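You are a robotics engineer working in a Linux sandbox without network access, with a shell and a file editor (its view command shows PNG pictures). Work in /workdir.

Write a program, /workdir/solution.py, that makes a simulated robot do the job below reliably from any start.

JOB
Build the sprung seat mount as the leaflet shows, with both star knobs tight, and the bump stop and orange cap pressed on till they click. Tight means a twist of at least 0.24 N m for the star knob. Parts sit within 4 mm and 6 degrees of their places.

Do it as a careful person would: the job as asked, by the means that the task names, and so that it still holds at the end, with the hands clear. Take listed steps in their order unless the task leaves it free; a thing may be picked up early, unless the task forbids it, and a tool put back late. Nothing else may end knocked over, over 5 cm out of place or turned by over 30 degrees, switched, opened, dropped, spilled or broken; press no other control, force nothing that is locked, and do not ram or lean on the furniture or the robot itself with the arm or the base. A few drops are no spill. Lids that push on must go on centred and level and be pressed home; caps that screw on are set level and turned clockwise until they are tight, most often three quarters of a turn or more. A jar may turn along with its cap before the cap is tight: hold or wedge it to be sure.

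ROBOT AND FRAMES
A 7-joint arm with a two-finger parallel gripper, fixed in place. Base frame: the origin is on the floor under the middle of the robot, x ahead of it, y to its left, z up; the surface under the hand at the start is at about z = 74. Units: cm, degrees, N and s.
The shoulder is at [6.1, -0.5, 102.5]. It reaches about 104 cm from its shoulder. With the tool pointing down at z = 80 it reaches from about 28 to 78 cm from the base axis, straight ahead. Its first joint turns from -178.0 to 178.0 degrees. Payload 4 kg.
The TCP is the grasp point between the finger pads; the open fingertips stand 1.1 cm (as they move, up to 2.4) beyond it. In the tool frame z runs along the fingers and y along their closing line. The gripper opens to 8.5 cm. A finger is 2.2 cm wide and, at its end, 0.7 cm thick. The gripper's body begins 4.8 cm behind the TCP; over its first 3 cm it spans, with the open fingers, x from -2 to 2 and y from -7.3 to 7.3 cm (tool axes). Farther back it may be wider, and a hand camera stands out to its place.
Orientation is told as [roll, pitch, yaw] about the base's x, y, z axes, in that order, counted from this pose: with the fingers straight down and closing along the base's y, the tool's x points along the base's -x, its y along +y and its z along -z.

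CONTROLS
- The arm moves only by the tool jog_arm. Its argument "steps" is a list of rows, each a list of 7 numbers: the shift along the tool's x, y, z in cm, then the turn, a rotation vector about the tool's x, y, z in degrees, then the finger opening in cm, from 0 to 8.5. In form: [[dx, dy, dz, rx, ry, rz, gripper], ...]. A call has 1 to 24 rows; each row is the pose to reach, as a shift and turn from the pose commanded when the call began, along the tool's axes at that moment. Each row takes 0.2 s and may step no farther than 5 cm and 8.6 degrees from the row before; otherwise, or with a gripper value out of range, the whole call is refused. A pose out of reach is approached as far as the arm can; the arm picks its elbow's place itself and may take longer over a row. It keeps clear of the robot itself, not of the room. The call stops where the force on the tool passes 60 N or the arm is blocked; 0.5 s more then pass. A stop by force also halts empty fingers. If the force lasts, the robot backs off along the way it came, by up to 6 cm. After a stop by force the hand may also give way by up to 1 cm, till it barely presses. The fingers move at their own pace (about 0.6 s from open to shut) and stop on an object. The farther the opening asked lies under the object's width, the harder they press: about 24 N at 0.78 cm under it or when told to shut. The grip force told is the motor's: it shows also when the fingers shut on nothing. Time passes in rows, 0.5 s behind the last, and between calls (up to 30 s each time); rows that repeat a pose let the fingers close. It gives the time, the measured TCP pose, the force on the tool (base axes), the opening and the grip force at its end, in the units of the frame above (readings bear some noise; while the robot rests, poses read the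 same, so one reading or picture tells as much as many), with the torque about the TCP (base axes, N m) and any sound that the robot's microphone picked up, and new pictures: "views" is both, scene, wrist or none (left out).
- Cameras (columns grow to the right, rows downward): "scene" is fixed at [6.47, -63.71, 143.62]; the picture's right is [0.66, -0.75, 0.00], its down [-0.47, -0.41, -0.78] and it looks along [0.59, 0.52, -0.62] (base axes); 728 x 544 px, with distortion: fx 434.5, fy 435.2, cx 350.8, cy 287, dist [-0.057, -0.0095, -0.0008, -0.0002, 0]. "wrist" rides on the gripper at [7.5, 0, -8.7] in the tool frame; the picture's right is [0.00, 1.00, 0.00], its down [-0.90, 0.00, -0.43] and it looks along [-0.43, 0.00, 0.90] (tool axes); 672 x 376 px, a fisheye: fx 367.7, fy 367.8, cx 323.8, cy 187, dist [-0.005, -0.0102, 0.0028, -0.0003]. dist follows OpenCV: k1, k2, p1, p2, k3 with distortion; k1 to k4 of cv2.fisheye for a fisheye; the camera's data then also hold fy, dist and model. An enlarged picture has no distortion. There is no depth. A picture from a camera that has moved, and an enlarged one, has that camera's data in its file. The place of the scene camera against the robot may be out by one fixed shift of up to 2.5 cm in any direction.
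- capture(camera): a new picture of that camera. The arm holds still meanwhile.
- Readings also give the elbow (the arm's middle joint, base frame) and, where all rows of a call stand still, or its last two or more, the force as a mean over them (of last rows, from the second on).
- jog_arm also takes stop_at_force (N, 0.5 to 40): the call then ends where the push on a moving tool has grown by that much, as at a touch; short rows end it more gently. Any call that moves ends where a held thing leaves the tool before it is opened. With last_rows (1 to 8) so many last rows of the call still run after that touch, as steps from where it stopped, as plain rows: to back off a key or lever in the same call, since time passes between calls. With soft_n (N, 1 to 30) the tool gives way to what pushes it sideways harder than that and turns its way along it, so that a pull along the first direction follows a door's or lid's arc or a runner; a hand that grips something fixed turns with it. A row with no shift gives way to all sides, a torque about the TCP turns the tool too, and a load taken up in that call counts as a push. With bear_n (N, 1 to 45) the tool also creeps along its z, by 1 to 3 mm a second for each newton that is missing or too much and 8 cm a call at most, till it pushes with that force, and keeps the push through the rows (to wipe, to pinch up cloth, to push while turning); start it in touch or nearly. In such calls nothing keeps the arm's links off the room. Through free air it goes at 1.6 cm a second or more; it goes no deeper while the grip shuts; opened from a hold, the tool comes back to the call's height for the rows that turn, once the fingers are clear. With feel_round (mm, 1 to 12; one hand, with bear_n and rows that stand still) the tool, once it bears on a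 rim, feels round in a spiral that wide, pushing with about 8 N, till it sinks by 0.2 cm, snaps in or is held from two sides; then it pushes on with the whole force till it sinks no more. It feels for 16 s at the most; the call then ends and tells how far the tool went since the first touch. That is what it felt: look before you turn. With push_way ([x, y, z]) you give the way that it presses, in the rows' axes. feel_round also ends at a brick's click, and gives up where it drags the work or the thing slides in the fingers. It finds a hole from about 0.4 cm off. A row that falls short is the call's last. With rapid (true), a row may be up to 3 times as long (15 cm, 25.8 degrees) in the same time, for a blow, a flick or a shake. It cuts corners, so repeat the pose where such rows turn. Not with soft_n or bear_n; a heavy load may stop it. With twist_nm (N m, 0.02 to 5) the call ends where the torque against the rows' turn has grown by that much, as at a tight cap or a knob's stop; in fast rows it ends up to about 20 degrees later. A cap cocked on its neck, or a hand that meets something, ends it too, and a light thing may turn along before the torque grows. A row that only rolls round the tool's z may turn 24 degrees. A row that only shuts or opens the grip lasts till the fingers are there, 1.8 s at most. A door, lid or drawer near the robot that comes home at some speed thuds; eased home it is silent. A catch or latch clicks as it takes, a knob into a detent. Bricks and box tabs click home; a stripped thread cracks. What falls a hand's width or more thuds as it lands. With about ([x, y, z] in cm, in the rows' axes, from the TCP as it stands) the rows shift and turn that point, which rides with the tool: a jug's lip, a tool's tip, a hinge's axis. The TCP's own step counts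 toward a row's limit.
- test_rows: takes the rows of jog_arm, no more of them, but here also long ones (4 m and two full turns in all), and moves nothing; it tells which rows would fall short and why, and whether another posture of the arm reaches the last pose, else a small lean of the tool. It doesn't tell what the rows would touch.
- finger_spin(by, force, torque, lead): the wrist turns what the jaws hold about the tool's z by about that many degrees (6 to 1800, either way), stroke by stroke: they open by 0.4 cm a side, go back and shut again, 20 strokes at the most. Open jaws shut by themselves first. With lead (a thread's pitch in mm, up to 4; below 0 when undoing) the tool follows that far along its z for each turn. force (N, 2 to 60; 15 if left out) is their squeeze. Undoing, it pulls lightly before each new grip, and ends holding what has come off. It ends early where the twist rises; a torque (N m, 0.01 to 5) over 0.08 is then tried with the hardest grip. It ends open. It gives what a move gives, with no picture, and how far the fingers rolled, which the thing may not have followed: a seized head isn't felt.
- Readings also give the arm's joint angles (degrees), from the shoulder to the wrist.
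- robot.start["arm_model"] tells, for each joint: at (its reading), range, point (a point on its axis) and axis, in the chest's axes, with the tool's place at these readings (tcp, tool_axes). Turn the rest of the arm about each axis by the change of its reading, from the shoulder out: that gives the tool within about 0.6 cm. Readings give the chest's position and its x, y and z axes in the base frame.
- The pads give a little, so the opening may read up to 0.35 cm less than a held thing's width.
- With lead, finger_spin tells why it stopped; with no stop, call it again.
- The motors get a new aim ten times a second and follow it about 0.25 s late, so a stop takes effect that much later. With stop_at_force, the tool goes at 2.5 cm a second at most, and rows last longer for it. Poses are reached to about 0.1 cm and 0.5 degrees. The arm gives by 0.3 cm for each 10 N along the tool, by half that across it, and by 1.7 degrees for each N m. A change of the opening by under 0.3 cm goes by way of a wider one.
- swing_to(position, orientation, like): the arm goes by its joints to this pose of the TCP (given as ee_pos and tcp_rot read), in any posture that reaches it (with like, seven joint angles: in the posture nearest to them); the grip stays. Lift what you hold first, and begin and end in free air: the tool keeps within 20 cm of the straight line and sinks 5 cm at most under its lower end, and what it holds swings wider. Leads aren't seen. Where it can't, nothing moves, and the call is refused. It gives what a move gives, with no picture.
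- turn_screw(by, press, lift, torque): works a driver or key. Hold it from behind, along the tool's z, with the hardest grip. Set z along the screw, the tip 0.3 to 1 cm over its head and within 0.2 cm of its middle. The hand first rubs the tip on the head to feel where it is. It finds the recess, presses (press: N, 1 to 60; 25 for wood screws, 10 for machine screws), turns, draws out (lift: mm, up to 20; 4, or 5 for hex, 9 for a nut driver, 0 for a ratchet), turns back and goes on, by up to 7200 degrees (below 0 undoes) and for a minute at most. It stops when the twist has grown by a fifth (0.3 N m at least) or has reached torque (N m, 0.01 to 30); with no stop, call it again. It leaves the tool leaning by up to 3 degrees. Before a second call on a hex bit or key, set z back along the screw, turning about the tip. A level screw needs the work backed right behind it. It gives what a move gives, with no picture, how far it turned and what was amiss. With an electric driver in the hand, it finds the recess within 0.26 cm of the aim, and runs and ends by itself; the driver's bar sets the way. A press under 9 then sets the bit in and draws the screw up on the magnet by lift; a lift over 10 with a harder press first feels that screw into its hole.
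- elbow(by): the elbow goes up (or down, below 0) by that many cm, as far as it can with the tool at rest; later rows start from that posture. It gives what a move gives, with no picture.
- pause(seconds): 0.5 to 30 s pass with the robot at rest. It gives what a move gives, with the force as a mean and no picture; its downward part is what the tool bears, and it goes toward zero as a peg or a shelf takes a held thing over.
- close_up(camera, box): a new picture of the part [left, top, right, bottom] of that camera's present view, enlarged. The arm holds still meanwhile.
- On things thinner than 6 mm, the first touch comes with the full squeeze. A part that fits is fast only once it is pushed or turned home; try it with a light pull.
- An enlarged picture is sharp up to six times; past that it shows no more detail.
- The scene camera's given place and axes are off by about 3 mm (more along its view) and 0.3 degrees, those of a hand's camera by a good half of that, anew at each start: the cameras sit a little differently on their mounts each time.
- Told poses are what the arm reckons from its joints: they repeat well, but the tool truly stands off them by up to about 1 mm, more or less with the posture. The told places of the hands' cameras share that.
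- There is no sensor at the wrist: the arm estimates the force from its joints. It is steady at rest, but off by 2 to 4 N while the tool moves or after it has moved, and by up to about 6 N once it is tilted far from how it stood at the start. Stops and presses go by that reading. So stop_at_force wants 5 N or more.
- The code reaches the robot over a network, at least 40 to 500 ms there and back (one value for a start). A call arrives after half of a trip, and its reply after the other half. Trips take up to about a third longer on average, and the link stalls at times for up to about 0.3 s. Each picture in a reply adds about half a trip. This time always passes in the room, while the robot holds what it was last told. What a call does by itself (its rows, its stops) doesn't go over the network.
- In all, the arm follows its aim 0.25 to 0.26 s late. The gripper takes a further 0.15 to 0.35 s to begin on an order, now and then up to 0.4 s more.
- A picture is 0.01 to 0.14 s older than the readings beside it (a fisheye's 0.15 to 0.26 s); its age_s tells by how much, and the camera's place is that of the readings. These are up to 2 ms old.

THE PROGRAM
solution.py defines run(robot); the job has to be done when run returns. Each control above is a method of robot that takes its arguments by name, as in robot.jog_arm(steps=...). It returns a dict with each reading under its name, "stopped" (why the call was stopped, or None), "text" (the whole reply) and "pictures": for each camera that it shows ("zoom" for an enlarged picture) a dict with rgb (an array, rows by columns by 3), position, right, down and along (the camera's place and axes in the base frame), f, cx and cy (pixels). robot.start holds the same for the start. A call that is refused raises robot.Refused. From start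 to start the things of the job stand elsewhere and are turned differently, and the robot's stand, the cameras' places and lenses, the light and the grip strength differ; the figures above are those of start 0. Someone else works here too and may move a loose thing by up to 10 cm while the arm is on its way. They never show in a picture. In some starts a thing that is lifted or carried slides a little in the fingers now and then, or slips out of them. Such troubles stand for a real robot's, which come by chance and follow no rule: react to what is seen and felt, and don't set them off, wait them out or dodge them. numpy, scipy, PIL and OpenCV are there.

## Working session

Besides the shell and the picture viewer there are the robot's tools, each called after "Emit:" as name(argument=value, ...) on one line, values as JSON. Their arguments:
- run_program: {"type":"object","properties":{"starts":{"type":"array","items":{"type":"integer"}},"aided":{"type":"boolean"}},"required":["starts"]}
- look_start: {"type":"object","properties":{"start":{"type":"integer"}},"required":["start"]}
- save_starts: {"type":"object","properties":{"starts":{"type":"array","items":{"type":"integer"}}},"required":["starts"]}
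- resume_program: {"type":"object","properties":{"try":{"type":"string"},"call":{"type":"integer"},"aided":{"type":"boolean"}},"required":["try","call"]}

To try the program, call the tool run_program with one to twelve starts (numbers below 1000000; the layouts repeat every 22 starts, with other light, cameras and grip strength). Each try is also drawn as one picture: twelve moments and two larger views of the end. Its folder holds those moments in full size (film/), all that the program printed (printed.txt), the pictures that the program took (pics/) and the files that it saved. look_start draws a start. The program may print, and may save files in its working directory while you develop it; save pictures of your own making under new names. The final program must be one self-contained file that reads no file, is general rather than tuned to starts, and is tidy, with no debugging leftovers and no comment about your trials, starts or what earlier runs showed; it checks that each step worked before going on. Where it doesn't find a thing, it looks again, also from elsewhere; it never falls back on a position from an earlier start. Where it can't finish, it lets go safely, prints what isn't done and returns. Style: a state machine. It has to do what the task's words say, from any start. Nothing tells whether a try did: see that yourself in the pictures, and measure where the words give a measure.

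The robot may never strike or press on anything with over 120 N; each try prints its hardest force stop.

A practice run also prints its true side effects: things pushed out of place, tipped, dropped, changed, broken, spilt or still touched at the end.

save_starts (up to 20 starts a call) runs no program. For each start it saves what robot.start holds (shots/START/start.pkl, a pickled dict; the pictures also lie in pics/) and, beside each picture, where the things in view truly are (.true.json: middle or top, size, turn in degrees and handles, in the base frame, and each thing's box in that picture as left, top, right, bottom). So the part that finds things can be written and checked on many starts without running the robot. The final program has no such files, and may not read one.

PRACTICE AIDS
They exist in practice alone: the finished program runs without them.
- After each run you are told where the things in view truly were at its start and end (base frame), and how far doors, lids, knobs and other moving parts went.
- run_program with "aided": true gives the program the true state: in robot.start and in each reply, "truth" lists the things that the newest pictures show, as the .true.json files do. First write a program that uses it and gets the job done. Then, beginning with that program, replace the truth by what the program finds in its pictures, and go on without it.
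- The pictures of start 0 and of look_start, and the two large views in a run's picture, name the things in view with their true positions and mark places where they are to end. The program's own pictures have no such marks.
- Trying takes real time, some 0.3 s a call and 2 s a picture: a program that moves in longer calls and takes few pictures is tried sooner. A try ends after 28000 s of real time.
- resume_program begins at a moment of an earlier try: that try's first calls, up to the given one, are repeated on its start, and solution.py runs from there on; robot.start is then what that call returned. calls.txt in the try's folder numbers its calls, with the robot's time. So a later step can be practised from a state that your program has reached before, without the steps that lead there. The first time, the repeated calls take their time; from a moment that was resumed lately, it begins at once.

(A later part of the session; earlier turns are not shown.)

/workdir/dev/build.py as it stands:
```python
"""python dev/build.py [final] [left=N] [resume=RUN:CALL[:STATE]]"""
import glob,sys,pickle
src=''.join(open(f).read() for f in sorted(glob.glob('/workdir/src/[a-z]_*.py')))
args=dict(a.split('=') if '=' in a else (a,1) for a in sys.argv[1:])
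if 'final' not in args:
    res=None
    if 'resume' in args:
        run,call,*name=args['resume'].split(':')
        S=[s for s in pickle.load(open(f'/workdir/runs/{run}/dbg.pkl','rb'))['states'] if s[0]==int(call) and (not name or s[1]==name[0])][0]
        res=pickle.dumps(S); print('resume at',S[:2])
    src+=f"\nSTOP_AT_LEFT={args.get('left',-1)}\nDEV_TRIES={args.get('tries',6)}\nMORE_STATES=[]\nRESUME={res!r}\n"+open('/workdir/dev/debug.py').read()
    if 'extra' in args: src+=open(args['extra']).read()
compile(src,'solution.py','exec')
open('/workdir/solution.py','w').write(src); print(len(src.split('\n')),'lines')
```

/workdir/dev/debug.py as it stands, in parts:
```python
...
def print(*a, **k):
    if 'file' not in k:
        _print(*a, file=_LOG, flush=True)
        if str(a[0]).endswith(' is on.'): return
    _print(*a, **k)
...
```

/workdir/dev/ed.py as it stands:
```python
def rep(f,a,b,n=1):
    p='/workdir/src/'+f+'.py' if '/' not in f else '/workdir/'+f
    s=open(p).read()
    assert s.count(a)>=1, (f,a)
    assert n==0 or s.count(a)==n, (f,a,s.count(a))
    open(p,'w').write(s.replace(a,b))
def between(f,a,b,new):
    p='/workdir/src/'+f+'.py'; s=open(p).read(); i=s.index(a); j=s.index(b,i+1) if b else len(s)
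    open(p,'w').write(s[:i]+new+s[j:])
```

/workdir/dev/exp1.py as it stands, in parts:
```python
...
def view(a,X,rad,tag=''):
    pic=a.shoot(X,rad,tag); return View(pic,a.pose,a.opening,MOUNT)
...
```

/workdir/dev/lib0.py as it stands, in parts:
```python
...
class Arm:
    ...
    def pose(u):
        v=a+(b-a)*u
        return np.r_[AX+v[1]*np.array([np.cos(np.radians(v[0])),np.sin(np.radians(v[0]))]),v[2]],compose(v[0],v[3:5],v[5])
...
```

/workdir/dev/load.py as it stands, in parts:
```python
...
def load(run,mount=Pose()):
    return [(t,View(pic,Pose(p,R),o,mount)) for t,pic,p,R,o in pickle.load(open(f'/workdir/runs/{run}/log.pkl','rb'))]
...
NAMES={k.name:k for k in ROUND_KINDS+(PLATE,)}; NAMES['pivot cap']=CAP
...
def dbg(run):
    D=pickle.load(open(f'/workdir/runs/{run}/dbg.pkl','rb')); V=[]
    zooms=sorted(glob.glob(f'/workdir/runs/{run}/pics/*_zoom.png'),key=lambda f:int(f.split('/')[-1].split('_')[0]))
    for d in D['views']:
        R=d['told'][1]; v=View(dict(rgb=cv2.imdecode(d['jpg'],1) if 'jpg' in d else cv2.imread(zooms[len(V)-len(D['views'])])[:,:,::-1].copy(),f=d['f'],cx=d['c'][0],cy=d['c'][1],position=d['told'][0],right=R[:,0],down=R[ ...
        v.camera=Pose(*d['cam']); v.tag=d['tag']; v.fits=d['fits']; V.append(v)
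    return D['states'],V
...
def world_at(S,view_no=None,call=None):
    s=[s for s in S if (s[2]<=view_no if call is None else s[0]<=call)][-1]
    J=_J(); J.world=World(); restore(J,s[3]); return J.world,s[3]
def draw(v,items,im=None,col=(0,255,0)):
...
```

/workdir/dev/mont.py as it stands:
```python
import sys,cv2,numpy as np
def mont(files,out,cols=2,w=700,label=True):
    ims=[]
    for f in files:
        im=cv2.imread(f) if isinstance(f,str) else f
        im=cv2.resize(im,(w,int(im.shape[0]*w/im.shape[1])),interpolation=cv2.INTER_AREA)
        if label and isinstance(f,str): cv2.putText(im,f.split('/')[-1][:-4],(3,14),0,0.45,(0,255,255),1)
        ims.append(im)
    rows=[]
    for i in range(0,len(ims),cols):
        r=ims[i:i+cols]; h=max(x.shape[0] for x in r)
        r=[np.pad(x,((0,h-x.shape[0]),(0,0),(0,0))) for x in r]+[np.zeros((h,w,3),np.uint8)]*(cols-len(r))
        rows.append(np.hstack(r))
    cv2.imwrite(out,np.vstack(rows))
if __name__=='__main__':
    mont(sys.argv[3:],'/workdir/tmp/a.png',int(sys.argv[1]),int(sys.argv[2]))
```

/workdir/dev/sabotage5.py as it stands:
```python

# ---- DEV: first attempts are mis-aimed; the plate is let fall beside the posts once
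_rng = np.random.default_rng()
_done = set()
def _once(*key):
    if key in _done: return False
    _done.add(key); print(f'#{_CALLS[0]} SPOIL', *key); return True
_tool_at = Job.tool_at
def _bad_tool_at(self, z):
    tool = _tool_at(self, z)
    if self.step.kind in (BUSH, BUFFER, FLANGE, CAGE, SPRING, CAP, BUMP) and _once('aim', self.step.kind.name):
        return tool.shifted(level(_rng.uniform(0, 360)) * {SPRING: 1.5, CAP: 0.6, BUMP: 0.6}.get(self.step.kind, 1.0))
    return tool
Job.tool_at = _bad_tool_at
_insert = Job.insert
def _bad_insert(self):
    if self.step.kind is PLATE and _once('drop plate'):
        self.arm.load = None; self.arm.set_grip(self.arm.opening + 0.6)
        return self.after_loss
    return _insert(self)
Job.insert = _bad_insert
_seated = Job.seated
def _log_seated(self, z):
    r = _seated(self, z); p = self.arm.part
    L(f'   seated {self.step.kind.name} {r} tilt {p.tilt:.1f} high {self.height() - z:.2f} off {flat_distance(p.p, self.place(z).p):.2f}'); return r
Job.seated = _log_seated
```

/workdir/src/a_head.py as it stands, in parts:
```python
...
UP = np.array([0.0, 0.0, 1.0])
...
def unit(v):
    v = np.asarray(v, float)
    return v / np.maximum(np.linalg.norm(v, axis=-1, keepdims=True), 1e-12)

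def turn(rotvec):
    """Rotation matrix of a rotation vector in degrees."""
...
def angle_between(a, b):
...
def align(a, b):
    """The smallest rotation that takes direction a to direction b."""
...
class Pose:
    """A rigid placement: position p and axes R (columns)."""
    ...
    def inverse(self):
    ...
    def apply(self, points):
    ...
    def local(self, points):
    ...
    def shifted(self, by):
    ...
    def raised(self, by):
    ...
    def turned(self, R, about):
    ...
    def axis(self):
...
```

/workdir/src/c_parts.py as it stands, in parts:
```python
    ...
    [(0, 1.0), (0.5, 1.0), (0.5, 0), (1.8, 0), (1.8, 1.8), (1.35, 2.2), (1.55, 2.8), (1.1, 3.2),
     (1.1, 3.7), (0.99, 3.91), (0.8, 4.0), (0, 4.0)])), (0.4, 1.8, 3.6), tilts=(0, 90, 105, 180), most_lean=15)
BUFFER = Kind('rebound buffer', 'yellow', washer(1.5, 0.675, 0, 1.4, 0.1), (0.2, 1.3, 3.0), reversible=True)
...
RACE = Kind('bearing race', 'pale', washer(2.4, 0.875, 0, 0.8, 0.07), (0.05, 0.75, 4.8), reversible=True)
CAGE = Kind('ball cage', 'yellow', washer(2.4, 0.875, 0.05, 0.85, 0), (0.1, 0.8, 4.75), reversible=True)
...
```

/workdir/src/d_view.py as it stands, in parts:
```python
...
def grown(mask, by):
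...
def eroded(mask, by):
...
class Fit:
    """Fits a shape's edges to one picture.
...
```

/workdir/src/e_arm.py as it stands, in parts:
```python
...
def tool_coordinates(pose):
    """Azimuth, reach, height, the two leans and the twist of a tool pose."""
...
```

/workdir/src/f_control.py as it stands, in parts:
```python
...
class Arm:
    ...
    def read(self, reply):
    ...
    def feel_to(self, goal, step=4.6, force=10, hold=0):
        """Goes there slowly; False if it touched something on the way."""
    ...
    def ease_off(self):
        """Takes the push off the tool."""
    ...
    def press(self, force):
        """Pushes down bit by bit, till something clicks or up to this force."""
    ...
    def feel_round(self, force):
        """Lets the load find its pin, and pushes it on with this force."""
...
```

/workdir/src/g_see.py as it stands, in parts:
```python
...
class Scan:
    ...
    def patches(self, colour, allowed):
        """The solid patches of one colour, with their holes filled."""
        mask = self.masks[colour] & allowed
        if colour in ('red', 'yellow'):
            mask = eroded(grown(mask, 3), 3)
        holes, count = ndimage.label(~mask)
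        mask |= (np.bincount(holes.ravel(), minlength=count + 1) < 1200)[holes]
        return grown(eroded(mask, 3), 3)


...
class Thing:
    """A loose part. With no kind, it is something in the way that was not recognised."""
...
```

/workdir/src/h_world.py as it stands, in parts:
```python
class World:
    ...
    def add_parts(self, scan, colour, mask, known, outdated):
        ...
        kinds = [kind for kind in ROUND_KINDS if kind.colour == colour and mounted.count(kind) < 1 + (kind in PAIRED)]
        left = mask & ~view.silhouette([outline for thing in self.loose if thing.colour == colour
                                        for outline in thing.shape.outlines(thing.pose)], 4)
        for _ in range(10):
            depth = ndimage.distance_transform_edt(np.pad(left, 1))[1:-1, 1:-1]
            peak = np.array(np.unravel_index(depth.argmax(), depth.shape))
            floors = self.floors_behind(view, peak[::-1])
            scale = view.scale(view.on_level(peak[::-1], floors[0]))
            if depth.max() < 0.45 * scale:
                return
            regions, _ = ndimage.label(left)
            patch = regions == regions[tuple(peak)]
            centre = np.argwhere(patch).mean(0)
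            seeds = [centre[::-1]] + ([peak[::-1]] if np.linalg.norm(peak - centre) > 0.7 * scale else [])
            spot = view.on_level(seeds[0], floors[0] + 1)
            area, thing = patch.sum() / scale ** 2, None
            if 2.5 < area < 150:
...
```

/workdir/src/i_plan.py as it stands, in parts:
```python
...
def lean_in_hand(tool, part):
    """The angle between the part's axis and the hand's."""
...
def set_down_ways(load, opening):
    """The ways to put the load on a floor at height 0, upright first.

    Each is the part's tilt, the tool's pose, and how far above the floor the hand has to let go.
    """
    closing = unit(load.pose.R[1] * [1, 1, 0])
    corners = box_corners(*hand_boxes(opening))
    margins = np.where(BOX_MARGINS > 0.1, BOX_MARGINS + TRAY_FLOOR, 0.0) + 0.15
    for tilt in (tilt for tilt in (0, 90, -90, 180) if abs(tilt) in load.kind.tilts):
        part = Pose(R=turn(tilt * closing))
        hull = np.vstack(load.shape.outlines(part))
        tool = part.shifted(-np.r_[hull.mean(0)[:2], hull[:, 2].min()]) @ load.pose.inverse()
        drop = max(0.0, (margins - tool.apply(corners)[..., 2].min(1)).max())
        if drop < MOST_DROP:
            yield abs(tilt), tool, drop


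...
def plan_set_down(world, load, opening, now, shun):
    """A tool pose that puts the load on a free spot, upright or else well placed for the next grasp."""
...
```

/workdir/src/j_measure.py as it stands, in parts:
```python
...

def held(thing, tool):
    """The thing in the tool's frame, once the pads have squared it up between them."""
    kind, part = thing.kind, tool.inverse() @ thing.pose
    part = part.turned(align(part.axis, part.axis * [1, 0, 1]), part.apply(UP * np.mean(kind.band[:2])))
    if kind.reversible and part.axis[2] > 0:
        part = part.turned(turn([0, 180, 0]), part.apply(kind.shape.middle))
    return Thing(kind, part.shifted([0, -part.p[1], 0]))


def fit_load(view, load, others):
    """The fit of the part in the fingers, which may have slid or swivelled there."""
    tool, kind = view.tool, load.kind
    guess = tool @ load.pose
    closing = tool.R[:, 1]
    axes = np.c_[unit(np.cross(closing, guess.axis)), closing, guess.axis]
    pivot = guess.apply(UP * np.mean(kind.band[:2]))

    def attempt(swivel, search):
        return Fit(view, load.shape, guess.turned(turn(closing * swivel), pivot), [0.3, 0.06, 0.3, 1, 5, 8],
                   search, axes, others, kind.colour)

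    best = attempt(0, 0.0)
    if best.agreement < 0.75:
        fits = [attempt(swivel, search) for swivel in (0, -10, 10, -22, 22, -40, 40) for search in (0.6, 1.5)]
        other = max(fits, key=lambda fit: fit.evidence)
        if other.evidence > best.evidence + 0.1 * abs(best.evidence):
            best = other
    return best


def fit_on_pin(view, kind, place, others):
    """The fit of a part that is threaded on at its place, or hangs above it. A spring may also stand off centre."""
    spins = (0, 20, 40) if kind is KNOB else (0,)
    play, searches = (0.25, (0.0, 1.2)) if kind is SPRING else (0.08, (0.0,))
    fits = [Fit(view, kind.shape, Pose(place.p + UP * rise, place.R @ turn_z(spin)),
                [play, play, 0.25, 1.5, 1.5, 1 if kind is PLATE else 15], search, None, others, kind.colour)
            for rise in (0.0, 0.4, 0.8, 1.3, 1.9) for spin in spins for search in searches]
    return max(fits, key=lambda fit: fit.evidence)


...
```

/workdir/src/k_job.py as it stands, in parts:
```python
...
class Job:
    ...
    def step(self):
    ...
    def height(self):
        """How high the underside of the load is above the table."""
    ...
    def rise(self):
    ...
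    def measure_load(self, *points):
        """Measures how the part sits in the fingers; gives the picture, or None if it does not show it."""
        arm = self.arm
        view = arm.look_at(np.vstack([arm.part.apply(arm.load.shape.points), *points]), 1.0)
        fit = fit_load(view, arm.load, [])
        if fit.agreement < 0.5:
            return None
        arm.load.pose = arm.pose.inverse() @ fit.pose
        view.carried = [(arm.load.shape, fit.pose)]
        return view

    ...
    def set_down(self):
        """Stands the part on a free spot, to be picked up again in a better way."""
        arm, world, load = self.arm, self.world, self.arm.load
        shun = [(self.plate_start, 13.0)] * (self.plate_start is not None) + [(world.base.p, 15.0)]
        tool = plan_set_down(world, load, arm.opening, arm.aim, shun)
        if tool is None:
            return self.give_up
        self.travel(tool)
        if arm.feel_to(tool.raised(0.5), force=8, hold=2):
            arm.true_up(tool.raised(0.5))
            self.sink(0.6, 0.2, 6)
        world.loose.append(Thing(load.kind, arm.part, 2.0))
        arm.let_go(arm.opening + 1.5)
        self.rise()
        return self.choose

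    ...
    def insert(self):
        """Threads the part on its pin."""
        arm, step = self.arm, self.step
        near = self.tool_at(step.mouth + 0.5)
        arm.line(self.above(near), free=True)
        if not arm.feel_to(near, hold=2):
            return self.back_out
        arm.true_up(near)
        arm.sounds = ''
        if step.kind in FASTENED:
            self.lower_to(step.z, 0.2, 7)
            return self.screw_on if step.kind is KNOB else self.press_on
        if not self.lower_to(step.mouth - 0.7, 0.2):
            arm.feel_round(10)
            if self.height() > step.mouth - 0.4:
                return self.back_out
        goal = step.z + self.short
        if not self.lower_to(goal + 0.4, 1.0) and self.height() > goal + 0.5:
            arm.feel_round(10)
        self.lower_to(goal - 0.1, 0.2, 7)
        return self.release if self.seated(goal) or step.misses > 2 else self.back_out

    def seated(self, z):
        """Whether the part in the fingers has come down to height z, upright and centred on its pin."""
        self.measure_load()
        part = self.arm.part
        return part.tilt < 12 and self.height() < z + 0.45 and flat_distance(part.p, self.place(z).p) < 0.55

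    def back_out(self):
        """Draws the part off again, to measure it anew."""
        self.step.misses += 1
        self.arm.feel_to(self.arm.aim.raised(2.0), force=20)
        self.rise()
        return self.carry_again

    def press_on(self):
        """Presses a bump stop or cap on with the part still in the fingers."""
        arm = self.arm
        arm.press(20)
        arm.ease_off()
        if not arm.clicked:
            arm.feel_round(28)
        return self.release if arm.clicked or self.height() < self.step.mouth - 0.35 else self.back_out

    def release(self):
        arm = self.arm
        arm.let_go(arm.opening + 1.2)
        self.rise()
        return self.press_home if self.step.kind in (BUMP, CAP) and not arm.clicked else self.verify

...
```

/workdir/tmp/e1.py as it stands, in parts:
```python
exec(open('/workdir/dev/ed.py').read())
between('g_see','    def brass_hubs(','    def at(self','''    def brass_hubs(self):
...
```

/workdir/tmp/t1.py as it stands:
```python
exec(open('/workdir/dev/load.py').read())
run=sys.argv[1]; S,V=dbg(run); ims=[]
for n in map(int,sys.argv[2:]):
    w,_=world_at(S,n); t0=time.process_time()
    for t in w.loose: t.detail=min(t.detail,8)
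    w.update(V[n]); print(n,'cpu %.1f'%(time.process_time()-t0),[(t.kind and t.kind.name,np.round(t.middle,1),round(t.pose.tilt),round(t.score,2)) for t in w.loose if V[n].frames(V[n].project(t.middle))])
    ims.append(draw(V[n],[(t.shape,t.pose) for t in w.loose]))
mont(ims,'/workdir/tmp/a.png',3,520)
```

```bash
cd /workdir; python - <<'E'
exec(open('/workdir/dev/ed.py').read())
between('j_measure','def held(thing, tool):','def fit_on_pin(','''def top_to_hand(kind, part):
    """The same pose in the tool's frame, with a reversible part's top taken to face the hand."""
    if kind.reversible and part.axis[2] > 0:
        return part.turned(turn([0, 180, 0]), part.apply(kind.shape.middle))
    return part


def held(thing, tool):
    """The thing in the tool's frame, once the pads have squared it up between them."""
    kind, part = thing.kind, tool.inverse() @ thing.pose
    part = part.turned(align(part.axis, part.axis * [1, 0, 1]), part.apply(UP * np.mean(kind.band[:2])))
    return Thing(kind, top_to_hand(kind, part.shifted([0, -part.p[1], 0])))


def fit_load(view, load, others):
    """The fit of the part in the fingers, which may have slid or swivelled there."""
    tool, kind = view.tool, load.kind
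    guess = tool @ load.pose
    closing = tool.R[:, 1]
    pivot = guess.apply(UP * np.mean(kind.band[:2]))

    def attempt(swivel, slide, search):
        start = guess.turned(turn(closing * swivel), pivot).shifted(tool.axis * slide)
        axes = np.c_[unit(np.cross(closing, start.axis)), closing, start.axis]
        return Fit(view, load.shape, start, [0.3, 0.06, 0.3, 1, 5, 8], search, axes, others, kind.colour)

    best = attempt(0, 0.0, 0.0)
    for starts in (itertools.product((0, -10, 10, -22, 22, -40, 40), (0.0,), (0.6, 1.5)),
                   itertools.product(range(-120, 121, 15), (0.0, 1.2, 2.4), (1.2,))):
        if best.agreement < 0.75:
            other = max((attempt(*start) for start in starts), key=lambda fit: fit.evidence)
            if other.evidence > best.evidence + 0.1 * abs(best.evidence):
                best = other
    return best


''')
rep('k_job',"""        fit = fit_load(view, arm.load, [])
        if fit.agreement < 0.5:
            return None
        arm.load.pose = arm.pose.inverse() @ fit.pose
""","""        fit = fit_load(view, arm.load)
        if fit.agreement < 0.5:
            return None
        arm.load.pose = top_to_hand(arm.load.kind, arm.pose.inverse() @ fit.pose)
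""")
rep('j_measure',"def fit_load(view, load, others):","def fit_load(view, load):")
rep('j_measure',"search, axes, others, kind.colour)","search, axes, colour=kind.colour)")
rep('k_job',"self.release if self.seated(goal) or","self.release if self.seated(goal + 0.45) or")
rep('k_job',"has come down to height z, upright","has come below height z, upright")
rep('k_job',"self.height() < z + 0.45 and","self.height() < z and")
between('k_job','    def back_out(self):','    def release(self):','''    def back_out(self):
        """Draws the part off again, to measure it anew or, every third time, to grip it anew."""
        self.step.misses += 1
        self.arm.feel_to(self.arm.aim.raised(2.0), force=20)
        self.rise()
        return self.carry_again if self.step.misses % 3 else self.set_down

    def press_on(self):
        """Presses a bump stop or cap on with the part still in the fingers, once its pin has entered it."""
        arm, entered = self.arm, self.step.mouth - 0.35
        if self.height() > entered and self.step.misses:
            arm.feel_round(8)
        if self.height() > entered and not arm.clicked:
            return self.back_out
        arm.press(20)
        arm.ease_off()
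        if not arm.clicked:
            arm.feel_round(28)
        return self.release if arm.clicked or self.seated(entered) else self.back_out

''')
rep('k_job','''        """Stands the part on a free spot, to be picked up again in a better way."""''','''        """Stands the part on a free spot, or else back where it was, to be picked up again in a better way."""''')
rep('k_job',"""        tool = plan_set_down(world, load, arm.opening, arm.aim, shun)
        if tool is None:
            return self.give_up
""","""        tool = plan_set_down(world, load, arm.opening, arm.aim, shun) or self.grasp.tool
""")
E
cat > tmp/t4.py <<'E'
exec(open('/workdir/dev/load.py').read())
ims=[]
def go(run,n,show=True):
    S,V=dbg(run); v=V[n]; w,d=world_at(S,n); load=Thing(NAMES[d['load'][0]],Pose(*d['load'][1])); t0=time.process_time()
    f=fit_load(v,load); print(run,n,v.tool.local(f.pose.p),f.pose.axis@v.tool.R,'agr %.2f ev %.0f cpu %.1f'%(f.agreement,f.evidence,time.process_time()-t0))
    ims.append(draw(v,[(load.shape,f.pose)]))
for a in (('031_start58',129),('031_start58',131),('031_start71',78),('031_start71',80)): go(*a)
mont(ims,'/workdir/tmp/a.png',4,330)
E
python tmp/t4.py; grep -h "fit_load" runs/02[347]_*/log.txt | awk '{for(i=1;i<=NF;i++) if($i=="agr" && $(i+1)<0.78) printf "%s-%s:%s ", $2,$3,$(i+1)}'
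```

```text
031_start58 129 [-0.462 -0.009  1.78 ] [-0.365  0.009 -0.931] agr 0.58 ev 64 cpu 1.9
031_start58 131 [ 0.278 -0.016  1.339] [-0.983 -0.001 -0.185] agr 0.79 ev 93 cpu 1.7
031_start71 78 [-1.933  0.021  6.971] [ 0.199  0.005 -0.98 ] agr 0.89 ev 184 cpu 2.1
031_start71 80 [-1.971 -0.001  6.878] [ 0.266 -0.001 -0.964] agr 0.57 ev 120 cpu 2.2
ball-cage:0.74 bridge-plate:0.75 ball-cage:0.73 ball-cage:0.70 ball-cage:0.72 ball-cage:0.77 ball-cage:0.76 ball-cage:0.72 ball-cage:0.77 ball-cage:0.75 ball-cage:0.74 ball-cage:0.76 ball-cage:0.74 ball-cage:0.75 ball-cage:0.76 ball-cage:0.77 ball-cage:0.72 ball-cage:0.77 bump-stop:0.70 ball-cage:0.75 
```

```bash
cd /workdir; cat > tmp/t5.py <<'E'
exec(open('/workdir/dev/load.py').read())
from multiprocessing import Pool
def one(run):
    cv2.setNumThreads(1); S,V=dbg(run); out=[]; wide=0
    for n,v in enumerate(V):
        if v.tag.split()[1] in('lift','carry','insert') and v.fits and v.carried:
            w,d=world_at(S,n)
            if not d['load']: continue
            load=Thing(NAMES[d['load'][0]],Pose(*d['load'][1])); t0=time.process_time()
            v.carried=[(load.shape,v.tool@load.pose)]; f=fit_load(v,load); k,p,R=v.fits[0]; wide+=time.process_time()-t0>0.8
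            if np.linalg.norm(f.pose.p-p)>0.08 or angle_between(f.pose.axis,R[:,2])>2: out.append(f'{n} {k} d{np.linalg.norm(f.pose.p-p):.2f} a{angle_between(f.pose.axis,R[:,2]):.0f} agr {f.agreement:.2f}')
    return f'{run} wide {wide} '+'; '.join(out)
if __name__=='__main__':
    runs=[r.split('/')[-1] for pat in sys.argv[1:] for r in sorted(glob.glob(f'/workdir/runs/{pat}_*'))]
    with Pool(2) as P:
        for r in P.imap(one,runs): print(r,flush=True)
E
timeout 570 python tmp/t5.py 023 024 027 031 | tr '\n' '|'
```

```text
023_start0 wide 1 |023_start1 wide 2 |023_start15 wide 1 |023_start2 wide 0 |023_start3 wide 0 |023_start7 wide 1 |024_start10 wide 2 |024_start12 wide 0 |024_start17 wide 0 |024_start4 wide 0 |024_start6 wide 0 |024_start8 wide 0 |024_start9 wide 2 |027_start27 wide 0 |027_start33 wide 0 |027_start35 wide 1 |027_start36 wide 0 |027_start38 wide 0 |027_start40 wide 2 |027_start41 wide 0 |031_start55 wide 0 |031_start58 wide 12 131 ball cage d0.92 a57 agr 0.79; 133 ball cage d0.82 a57 agr 0.77; 135 ball cage d0.62 a121 agr 0.78; 137 ball cage d0.62 a121 agr 0.80; 139 ball cage d0.62 a121 agr 0.80; 141 ball cage d0.79 a59 agr 0.80; 143 ball cage d0.82 a59 agr 0.79; 145 ball cage d0.58 a121 agr 0.78; 147 ball cage d0.62 a121 agr 0.81; 149 ball cage d0.65 a123 agr 0.77; 151 ball cage d0.66 a122 agr 0.75|031_start71 wide 2 78 bridge plate d3.12 a5 agr 0.89; 80 bridge plate d3.00 a6 agr 0.57|031_start79 wide 2 |
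```

```bash
cd /workdir; sed -i 's/for _n in (.fit_load., /for _n in ("fit_load", /' dev/debug.py; python dev/build.py tries=14 extra=dev/sabotage5.py
```

```text
2466 lines
```

Emit:
run_program(starts=[55,58,71,84])

```text
start 55: the program ran to its end; ended at 1421 s after 565 calls; force stops 0; side effects: none; picture: runs/032_start55/film.png
truly, at the start (base frame, cm): mount base middle [53.7, 33.5, 80.1], turned -41.0 degrees; spring seat middle [33.7, 41.1, 75.3], turned -132.0 degrees; coil spring middle [32.2, 65.2, 77.9], turned 26.0 degrees; guide bush middle [57.3, 50.5, 74.9], turned -81.0 degrees; rebound buffer middle [44.7, 14.7, 74.7], turned 122.0 degrees; spring seat middle [21.0, 48.5, 75.3], turned -149.0 degrees; coil spring middle [17.2, 66.0, 77.5], turned 165.0 degrees; guide bush middle [30.3, 55.3, 75.3], turned -153.0 degrees; rebound buffer middle [57.0, 15.9, 74.7], turned 180.0 degrees; bridge plate middle [46.0, 24.8, 78.0], turned -45.0 degrees; bearing race middle [67.5, 38.9, 74.4], turned -153.0 degrees; ball cage middle [93.3, 2.2, 74.4], turned -64.0 degrees; seat flange middle [68.6, 16.6, 75.4], turned -126.0 degrees; star knob middle [76.8, -9.7, 75.4], turned 132.0 degrees; star knob middle [88.0, 28.4, 75.4], turned 37.0 degrees; bump stop middle [38.8, 51.7, 76.4], turned -27.0 degrees
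truly, at the end (base frame, cm): mount base middle [53.4, 33.3, 80.1], turned -39.0 degrees; spring seat middle [47.3, 38.4, 75.7], turned -145.0 degrees; coil spring middle [59.6, 28.3, 79.1], turned -15.0 degrees; guide bush middle [59.7, 28.3, 82.5], turned -97.0 degrees; rebound buffer middle [47.2, 38.4, 84.7], turned 141.0 degrees; spring seat middle [59.6, 28.3, 75.7], turned 175.0 degrees; coil spring middle [47.3, 38.6, 79.1], turned 130.0 degrees; rebound buffer middle [59.6, 28.3, 84.6], turned -171.0 degrees; bridge plate middle [53.6, 33.3, 86.0], turned -39.0 degrees; bearing race middle [53.6, 33.4, 84.4], turned -171.0 degrees; ball cage middle [29.7, 48.5, 76.8], turned -21.0 degrees; seat flange middle [68.6, 16.6, 75.4], turned -126.0 degrees; star knob middle [59.6, 28.2, 86.7], turned -69.0 degrees; star knob middle [47.2, 38.4, 86.8], turned -130.0 degrees; bump stop middle [53.4, 33.3, 76.8], turned -71.0 degrees; pivot cap middle [81.2, 14.7, 75.2], turned -131.0 degrees
#87 SPOIL aim bump stop
#91 back_out bump stop
#93 carry_again bump stop
#121 SPOIL aim coil spring
#127 back_out coil spring
#129 carry_again coil spring
#182 SPOIL aim guide bush
#189 back_out guide bush
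#191 carry_again guide bush
#244 SPOIL drop plate
#290 SPOIL aim rebound buffer
#295 STOP stopped in row 2: it sank and bears again, or is held from two sides; the commanded pose is now the measured o
#340 set_down star knob
#459 SPOIL aim ball cage
#469 back_out ball cage
#471 carry_again ball cage
#471 set_down ball cage
#479 search ball cage
#489 survey ball cage
#505 search ball cage
#515 survey ball cage
#529 search ball cage
#539 survey ball cage
#555 search ball cage
#565 survey ball cage
DEV ABORT ball cage
calls 565 pics 177 t 1420 real 2666 cpu 104 MB 354

start 58: the program ran to its end; ended at 1319 s after 556 calls; force stops 0; side effects: none; picture: runs/032_start58/film.png
truly, at the start (base frame, cm): mount base middle [43.5, 35.7, 80.1], turned -42.0 degrees; spring seat middle [20.8, 53.5, 75.3], turned 144.0 degrees; coil spring middle [13.1, 57.4, 77.9], turned 48.0 degrees; guide bush middle [27.1, 35.8, 74.9], turned 15.0 degrees; rebound buffer middle [59.6, 36.5, 74.7], turned -41.0 degrees; spring seat middle [6.1, 50.9, 75.3], turned 105.0 degrees; coil spring middle [22.4, 29.4, 77.5], turned -29.0 degrees; guide bush middle [9.3, 68.5, 74.9], turned 16.0 degrees; rebound buffer middle [63.5, 1.2, 75.1], turned 58.0 degrees; bridge plate middle [37.6, 23.1, 78.0], turned -36.0 degrees; bearing race middle [73.7, 25.5, 74.4], turned 26.0 degrees; ball cage middle [36.0, 14.0, 74.4], turned -143.0 degrees; seat flange middle [56.8, 19.1, 75.4], turned 138.0 degrees; star knob middle [44.9, 0.0, 75.4], turned 2.0 degrees; star knob middle [62.2, -10.2, 75.4], turned 90.0 degrees; bump stop middle [44.9, 50.9, 76.0], turned -102.0 degrees
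truly, at the end (base frame, cm): mount base middle [43.5, 35.9, 80.1], turned -44.0 degrees; spring seat middle [49.3, 30.4, 75.7], turned 107.0 degrees; coil spring middle [49.3, 30.3, 79.1], turned -2.0 degrees; guide bush middle [37.8, 41.5, 82.5], turned 3.0 degrees; rebound buffer middle [37.8, 41.5, 84.7], turned -15.0 degrees; spring seat middle [37.8, 41.5, 75.7], turned 64.0 degrees; coil spring middle [37.8, 41.4, 79.1], turned -17.0 degrees; rebound buffer middle [49.4, 30.4, 84.6], turned 93.0 degrees; bridge plate middle [43.6, 35.9, 86.0], turned -44.0 degrees; bearing race middle [43.6, 36.0, 84.4], turned 8.0 degrees; ball cage middle [55.6, 6.9, 76.7], turned -113.0 degrees; seat flange middle [56.8, 19.1, 75.4], turned 138.0 degrees; star knob middle [37.8, 41.4, 86.8], turned 176.0 degrees; star knob middle [49.3, 30.4, 86.7], turned -66.0 degrees; bump stop middle [43.5, 35.9, 76.8], turned -144.0 degrees; pivot cap middle [75.4, -4.2, 74.8], turned 6.0 degrees
#87 SPOIL aim bump stop
#91 back_out bump stop
#93 carry_again bump stop
#120 SPOIL aim coil spring
#128 STOP stopped in row 2: it sank and bears again, or is held from two sides; the commanded pose is now the measured o
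#132 back_out coil spring
#134 carry_again coil spring
#188 SPOIL aim guide bush
#193 STOP stopped in row 2: it sank and bears again, or is held from two sides; the commanded pose is now the measured o
#241 SPOIL drop plate
#287 SPOIL aim rebound buffer
#293 back_out rebound buffer
#295 carry_again rebound buffer
#447 SPOIL aim ball cage
#458 back_out ball cage
#460 carry_again ball cage
#460 set_down ball cage
#467 search ball cage
#477 survey ball cage
#493 search ball cage
#503 survey ball cage
#517 search ball cage
#527 survey ball cage
#543 search ball cage
#556 survey ball cage
DEV ABORT ball cage
calls 556 pics 174 t 1319 real 2538 cpu 106 MB 396

start 71: the program ran to its end; ended at 1445 s after 639 calls; force stops 0; side effects: none; picture: runs/032_start71/film.png
truly, at the start (base frame, cm): mount base middle [49.8, -2.4, 80.1], turned -91.0 degrees; spring seat middle [54.3, 42.7, 75.3], turned 100.0 degrees; coil spring middle [63.1, 6.6, 77.5], turned -163.0 degrees; guide bush middle [46.2, 43.8, 75.3], turned 177.0 degrees; rebound buffer middle [51.0, -33.6, 75.1], turned 10.0 degrees; spring seat middle [28.4, 28.7, 74.9], turned 81.0 degrees; coil spring middle [34.9, 41.4, 77.9], turned 74.0 degrees; guide bush middle [61.3, 19.3, 75.1], turned 153.0 degrees; rebound buffer middle [41.0, -23.7, 75.1], turned 71.0 degrees; bridge plate middle [32.0, -8.2, 78.0], turned -67.0 degrees; bearing race middle [60.7, -11.5, 74.4], turned -157.0 degrees; ball cage middle [58.3, -39.1, 74.8], turned 21.0 degrees; seat flange middle [53.5, -24.5, 75.4], turned -90.0 degrees; star knob middle [49.5, -40.7, 75.8], turned -156.0 degrees; star knob middle [46.3, -52.6, 75.4], turned -10.0 degrees; bump stop middle [39.2, 12.5, 76.0], turned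 170.0 degrees
truly, at the end (base frame, cm): mount base middle [50.1, -2.2, 80.1], turned -92.0 degrees; spring seat middle [49.8, -10.1, 75.7], turned 43.0 degrees; coil spring middle [50.4, 5.8, 79.1], turned -157.0 degrees; guide bush middle [50.3, 5.7, 82.5], turned 140.0 degrees; rebound buffer middle [49.9, -10.2, 84.6], turned 40.0 degrees; spring seat middle [50.4, 5.8, 75.7], turned 43.0 degrees; coil spring middle [49.9, -10.2, 79.1], turned 13.0 degrees; rebound buffer middle [50.4, 5.8, 84.7], turned 115.0 degrees; bridge plate middle [50.2, -2.2, 86.0], turned -92.0 degrees; bearing race middle [50.2, -2.2, 84.4], turned -147.0 degrees; ball cage middle [42.3, -34.5, 76.7], turned 111.0 degrees; seat flange middle [53.5, -24.5, 75.4], turned -90.0 degrees; star knob middle [50.4, 5.8, 86.8], turned 77.0 degrees; star knob middle [49.8, -10.2, 86.7], turned 135.0 degrees; bump stop middle [50.1, -2.2, 76.8], turned 127.0 degrees; pivot cap middle [28.6, -38.2, 74.8], turned 127.0 degrees
#88 SPOIL aim bump stop
#90 STOP stopped in row 3: the held thing left the tool; the commanded pose is now the measured one
The bump stop slipped out of the fingers.
#102 search bump stop
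#116 survey bump stop
#134 search bump stop
#148 survey bump stop
#207 SPOIL aim coil spring
#214 back_out coil spring
#216 carry_again coil spring
#271 SPOIL aim guide bush
#326 SPOIL drop plate
#372 SPOIL aim rebound buffer
#378 STOP stopped in row 2: it sank and bears again, or is held from two sides; the commanded pose is now the measured o
#478 STOP it turns too hard, or the strokes slip, at about 0.58 N m
#523 SPOIL aim ball cage
#528 STOP stopped in row 2: it sank and bears again, or is held from two sides; the commanded pose is now the measured o
#539 back_out ball cage
#541 carry_again ball cage
#541 set_down ball cage
#548 search ball cage
#560 survey ball cage
#576 search ball cage
#587 survey ball cage
#603 search ball cage
#614 survey ball cage
#628 search ball cage
#639 survey ball cage
DEV ABORT ball cage
calls 639 pics 211 t 1444 real 2793 cpu 176 MB 366

start 84: the program ran to its end; ended at 1365 s after 547 calls; force stops 0; side effects: none; picture: runs/032_start84/film.png
truly, at the start (base frame, cm): mount base middle [44.8, 34.7, 80.1], turned -44.0 degrees; spring seat middle [9.8, 47.6, 75.3], turned -75.0 degrees; coil spring middle [39.3, 61.2, 77.5], turned -80.0 degrees; guide bush middle [27.6, 43.0, 75.3], turned 67.0 degrees; rebound buffer middle [54.0, 41.8, 74.7], turned 3.0 degrees; spring seat middle [14.9, 71.7, 74.9], turned 175.0 degrees; coil spring middle [32.4, 57.1, 77.9], turned -150.0 degrees; guide bush middle [49.0, 51.8, 74.9], turned -37.0 degrees; rebound buffer middle [76.6, 29.2, 74.7], turned 38.0 degrees; bridge plate middle [33.6, 21.8, 78.0], turned -95.0 degrees; bearing race middle [65.1, 33.8, 74.4], turned 168.0 degrees; ball cage middle [47.5, 16.3, 74.4], turned 144.0 degrees; seat flange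 middle [57.2, 9.6, 75.4], turned -28.0 degrees; star knob middle [57.8, -11.6, 75.4], turned -151.0 degrees; star knob middle [52.1, -0.2, 75.8], turned 30.0 degrees; bump stop middle [14.7, 41.0, 76.4], turned -41.0 degrees
truly, at the end (base frame, cm): mount base middle [44.8, 34.9, 80.1], turned -45.0 degrees; spring seat middle [39.2, 40.6, 75.7], turned -108.0 degrees; coil spring middle [50.6, 29.2, 79.1], turned -110.0 degrees; rebound buffer middle [39.1, 40.5, 84.7], turned 8.0 degrees; spring seat middle [50.5, 29.3, 75.7], turned 120.0 degrees; coil spring middle [39.3, 40.6, 79.1], turned 177.0 degrees; rebound buffer middle [50.5, 29.3, 84.6], turned 50.0 degrees; bridge plate middle [44.9, 35.0, 86.0], turned -45.0 degrees; seat flange middle [44.9, 35.0, 86.7], turned 10.0 degrees; star knob middle [50.5, 29.3, 86.7], turned 114.0 degrees; star knob middle [39.2, 40.5, 86.8], turned -176.0 degrees; bump stop middle [44.8, 34.9, 76.8], turned -78.0 degrees; pivot cap middle [44.9, 34.9, 88.6], turned -72.0 degrees; plate rest middle [33.6, 26.7, 74.7], turned -72.0 degrees; leaflet middle [66.2, 55.8, 87.3], turned -48.0 degrees; kitting tray middle [21.6, 49.8, 74.7], turned -45.0 degrees
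#87 SPOIL aim bump stop
#91 back_out bump stop
#93 carry_again bump stop
#120 SPOIL aim coil spring
#127 STOP stopped in row 2: it sank and bears again, or is held from two sides; the commanded pose is now the measured o
#131 back_out coil spring
#133 carry_again coil spring
#186 SPOIL aim guide bush
#193 back_out guide bush
#195 carry_again guide bush
#248 SPOIL drop plate
#294 SPOIL aim rebound buffer
#300 back_out rebound buffer
#302 carry_again rebound buffer
#409 STOP it turns too hard, or the strokes slip, at about 0.55 N m
#454 SPOIL aim ball cage
#465 back_out ball cage
#467 carry_again ball cage
#495 SPOIL aim seat flange
#500 STOP stopped in row 2: it sank and bears again, or is held from two sides; the commanded pose is now the measured o
#523 SPOIL aim orange cap
#527 back_out orange cap
#529 carry_again orange cap
The seat mount is built.
calls 547 pics 158 t 1365 real 2781 cpu 95 MB 394
```

```bash
cd /workdir; awk '/== set_down #460/,/== search #493/' runs/032_start58/log.txt | grep "cage\|yellow\|picture" | cut -c1-100 | head -14; echo; awk '/bump stop slipped/,/== approach/' runs/032_start71/log.txt | grep "bump stop \[\|?black\|^== [sf]\|knob" | cut -c1-100 | head -30;  grep "picture.*#9[0-9] \|picture.*#10[0-9] " runs/032_start71/log.txt;  grep "picture.*#47[0-9] \|picture.*#48[0-1] " runs/032_start55/log.txt;  grep "picture.*#54[0-9] " runs/032_start71/log.txt
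```

```text
== set_down #460 ball cage try 2
#460 set_down ball cage
   plan_grasp ball cage [55.5  7.  76.8] t90 s0.00 d0 -> [  8.51  49.22  77.45 -26.83 -46.86 -29.8 ]
   plan_grasp ball cage [55.5  7.  76.8] t90 s0.00 d0 -> [  8.14  49.27  77.62  -6.88 -41.43  -9.43]
   plan_grasp ball cage [55.5  7.  76.8] t90 s0.00 d0 -> [  7.84  49.27  77.62   7.92 -41.25  10.87]
   plan_grasp ball cage [55.5  7.  76.8] t90 s0.00 d0 -> [  7.47  49.23  77.45  28.01 -46.17  31.24]
   plan_grasp ball cage [55.5  7.  76.8] t90 s0.00 d0 -> [  8.65  50.47  77.62 -32.2   26.96  50.06]
   plan_grasp ball cage [55.5  7.  76.8] t90 s0.00 d0 -> [   7.2    49.76   77.62   39.83  -13.32 -1
   plan_grasp ball cage [55.5  7.  76.8] t90 s0.00 d0 -> [  7.01  50.02  77.76  41.98   1.25 -88.3 ]
   plan_grasp ball cage [55.5  7.  76.8] t90 s0.00 d0 -> [  7.08  50.31  77.76  39.04  15.48 -68.37]
   plan_grasp ball cage [21.5 47.6 76.8] t90 s0.00 d0 -> [ 72.77  50.3   77.62 -38.35  17.12  65.94]
   plan_grasp ball cage [21.5 47.6 76.8] t90 s0.00 d0 -> [ 72.84  50.05  77.62 -41.89   3.03  85.87]
   plan_grasp ball cage [21.5 47.6 76.8] t90 s0.00 d0 -> [ 72.81  49.79  77.62 -40.39 -11.5  105.9 ]
   plan_grasp ball cage [21.5 47.6 76.8] t90 s0.00 d0 -> [ 71.21  50.52  77.76  33.32  25.57 -52.5 ]

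   + star knob [47.6 -3.6 76.7] t66 s1.28 d16
== search #102 bump stop try 2
   - star knob [ 49.7 -40.8  75.8] t0 s1.59 d10
   - star knob [ 46.6 -52.7  75.4] t0 s1.38 d7
   + star knob [ 49.5 -40.7  75.8] t0 s1.66 d15
   + star knob [ 46.2 -52.8  75.1] t7 s1.56 d12
== survey #116 bump stop try 4
   - star knob [47.6 -3.6 76.7] t66 s1.28 d16
   - star knob [ 49.5 -40.7  75.8] t0 s1.66 d15
   - star knob [ 46.2 -52.8  75.1] t7 s1.56 d12
   + star knob [ 49.5 -40.8  75.8] t0 s1.56 d9
   + star knob [ 46.2 -52.7  75.3] t0 s1.37 d8
   + bump stop [47.  -3.2 76.6] t111 s1.38 d8
== find #132 bump stop try 5
   - bump stop [47.  -3.2 76.6] t111 s1.38 d8
   + star knob [47.6 -3.3 76.6] t62 s1.28 d15
== search #134 bump stop try 6
   - star knob [ 49.5 -40.8  75.8] t0 s1.56 d9
   - star knob [ 46.2 -52.7  75.3] t0 s1.37 d8
   + star knob [ 46.2 -52.6  75.2] t7 s1.56 d12
   + star knob [ 49.4 -40.7  75.6] t5 s1.62 d12
== survey #148 bump stop try 8
   - star knob [47.6 -3.3 76.6] t62 s1.28 d15
   - star knob [ 46.2 -52.6  75.2] t7 s1.56 d12
   - star knob [ 49.4 -40.7  75.6] t5 s1.62 d12
   + bump stop [47.7 -3.3 77. ] t22 s1.46 d9
   + star knob [ 49.5 -40.8  75.8] t0 s1.47 d9
   + star knob [ 46.3 -52.7  75.4] t0 s1.33 d7
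== find #162 bump stop try 9
   plan_grasp bump stop [47.7 -3.4 77.4] t21 s1.65 d51 -> [ -4.06  42.    78.54  -0.7  -10.95  47.74
   picture 31 #96 verify f2118
   picture 32 #98 verify f363
   picture 33 #99 verify f1995
   picture 34 #101 verify f363
   picture 35 #102 verify f2003
   picture 36 #104 search f363
   picture 37 #106 search f363
   picture 38 #108 search f363
   picture 139 #479 find f363
   picture 140 #481 search f363
   picture 172 #548 find f363
```

```bash
cd /workdir; grep "picture.*#46[0-9] \|picture.*#48[0-9] " runs/032_start58/log.txt | tr '\n' ';'; python tmp/crop.py 032_start58:136:55.6:6.9:76.7 032_start55:139:29.7:48.5:76.8 032_start71:172:42.3:-34.5:76.7 032_start71:32:47.7:-3.4:77 032_start71:34:47.7:-3.4:77 032_start71:36:47.7:-3.4:77
```

```text
   picture 135 #467 find f363;   picture 136 #469 search f363;   picture 141 #483 survey f363;   picture 142 #485 survey f363;   picture 143 #487 survey f363;   picture 144 #489 survey f363;
```

View /workdir/tmp/a.png

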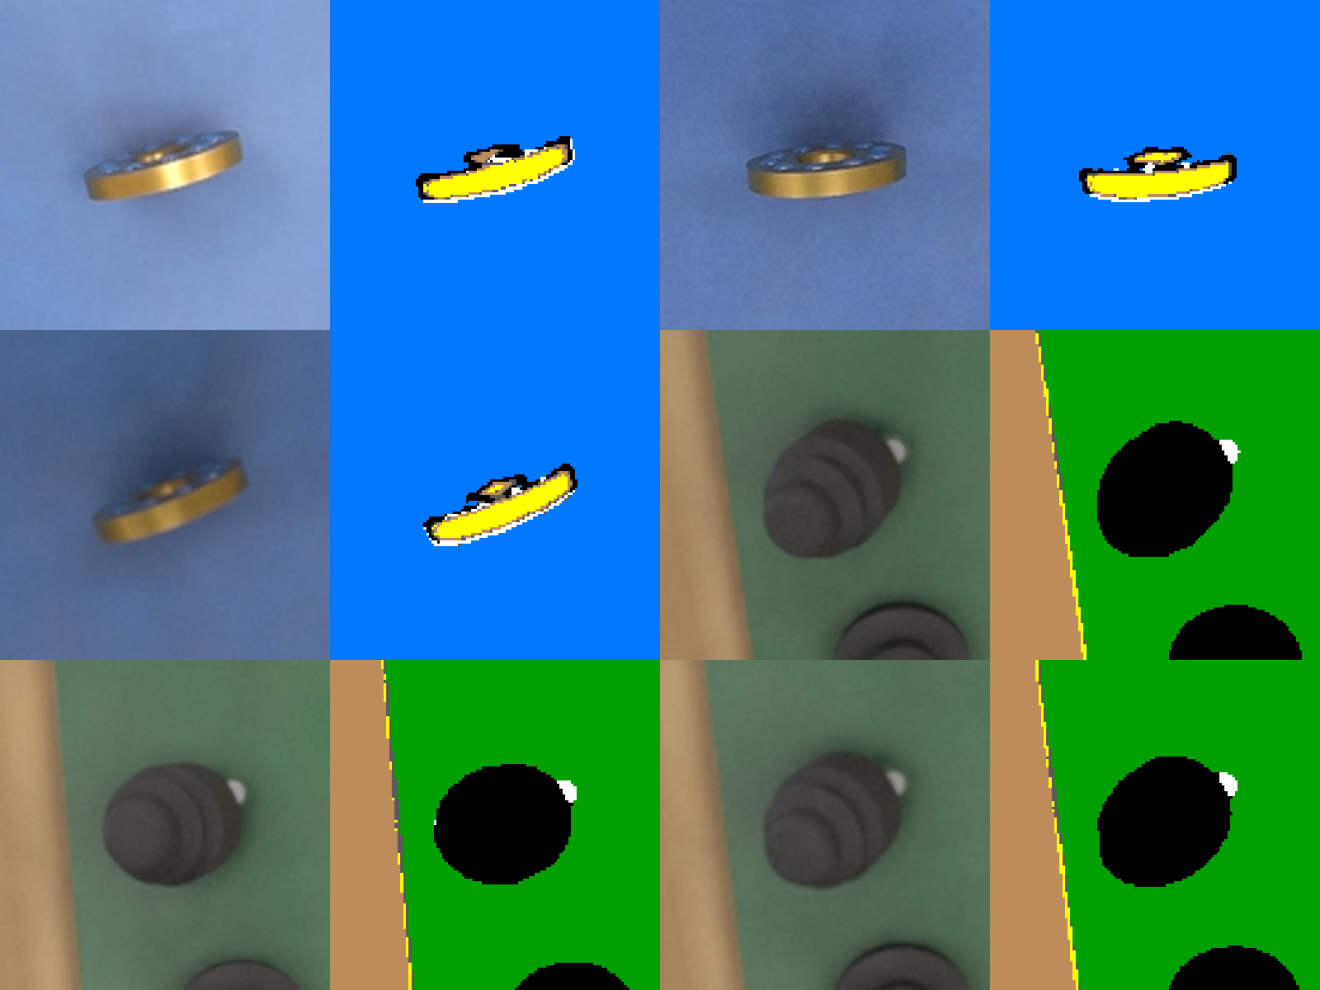

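```bash
cd /workdir; python - <<'E'
exec(open('/workdir/dev/ed.py').read())
rep('c_parts',"tilts=(0, 90, 105, 180), most_lean=15)","tilts=(0, 20, 90, 105, 180), most_lean=15)")
rep('h_world',"if depth.max() < 0.45 * scale:","if depth.max() < (0.3 if colour == 'yellow' else 0.45) * scale:")
rep('i_plan','''    Each is the part's tilt, the tool's pose, and how far above the floor the hand has to let go.
    """''','''    Each is the tilt that the part ends with, the tool's pose, and how far above the floor the hand has to
    let go. A thin disc may be left aslant, to sink flat.
    """''')
rep('i_plan',"""    for tilt in (tilt for tilt in (0, 90, -90, 180) if abs(tilt) in load.kind.tilts):
""","""    aslant = (30, -30, 50, -50) if load.kind in (RACE, CAGE) else ()
    for tilt in (0, *aslant, *(tilt for tilt in (90, -90, 180) if abs(tilt) in load.kind.tilts)):
""")
rep('i_plan',"            yield abs(tilt), tool, drop","            yield 0 if tilt in aslant else abs(tilt), tool, drop")
E
sed -i 's/w.update(V\[n\]); print(n,.*$/old=list(w.loose); w.update(V[n]); print(n,"cpu %.1f"%(time.process_time()-t0),[(t.kind and t.kind.name,np.round(t.middle,1).tolist(),round(t.pose.tilt),round(float(t.score),2)) for t in w.loose if t not in old and (t.kind is None or t.pose.tilt>12)])/' tmp/t1.py
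python tmp/t1.py 032_start58 135 136; python tmp/t1.py 032_start55 139 140; python tmp/t1.py 032_start71 172 173 32 34 36 37
cat > tmp/t4.py <<'E'
exec(open('/workdir/dev/load.py').read())
for run,call in (('032_start58',460),('032_start55',471),('032_start71',541)):
    S=pickle.load(open(f'/workdir/runs/{run}/dbg.pkl','rb'))['states']; w,d=world_at(S,call=call); load=Thing(NAMES[d['load'][0]],Pose(*d['load'][1]))
    t=plan_set_down(w,load,4.65,Pose(*d['aim']),[(w.base.p,15.)]); print(round(lean_in_hand(Pose(),load.pose)),[(a,round(c,2)) for a,b,c in set_down_ways(load,4.65)],tool_coordinates(t),(t@load.pose).tilt)
E
python tmp/t4.py
```

```text
135 cpu 0.7 []
136 cpu 0.7 []
139 cpu 0.4 []
140 cpu 0.3 []
172 cpu 0.5 []
173 cpu 0.9 []
32 cpu 1.6 [('bump stop', [47.6, -3.4, 77.4], 21, 1.57)]
34 cpu 1.5 [('bump stop', [47.6, -3.4, 77.3], 21, 1.56)]
36 cpu 2.9 [('bump stop', [47.6, -3.4, 77.4], 21, 1.56)]
37 cpu 2.7 []
90 [(0, np.float64(0.45)), (0, 0.0), (90, 0.0)] [  8.192  56.81   77.18   -9.86  -59.064 -10.212] 30.000000000000004
55 [(0, 0.0), (0, 0.0), (90, 0.0)] [ 62.021  55.42   78.092  19.315  15.11  -52.809] 30.00000000000001
61 [(0, 0.0), (0, 0.0), (90, 0.0)] [-38.771  47.066  77.438 -19.561  23.918  40.055] 29.999999999999996
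```

```bash
cd /workdir; python - <<'E'
exec(open('/workdir/dev/ed.py').read())
rep('g_see',"        return grown(eroded(mask, 3), 3)","        thinnest = 2 if colour == 'yellow' else 3\n        return grown(eroded(mask, thinnest), thinnest)")
E
python tmp/t1.py 032_start58 135 136; python tmp/t1.py 032_start55 139 140; python tmp/t1.py 032_start71 172 173
```

```text
135 cpu 0.7 []
136 cpu 0.7 []
139 cpu 0.5 []
140 cpu 0.4 []
172 cpu 0.5 []
173 cpu 0.9 []
```

```bash
cd /workdir; python - <<'E'
exec(open('/workdir/dev/ed.py').read())
rep('g_see',"        thinnest = 2 if colour == 'yellow' else 3\n        return grown(eroded(mask, thinnest), thinnest)","        return grown(eroded(mask, 3), 3)")
rep('h_world',"if depth.max() < (0.3 if colour == 'yellow' else 0.45) * scale:","if depth.max() < 0.45 * scale:")
E
python dev/build.py tries=14 resume=032_start58:460:set_down
```

```text
resume at (460, 'set_down')
2442 lines
```

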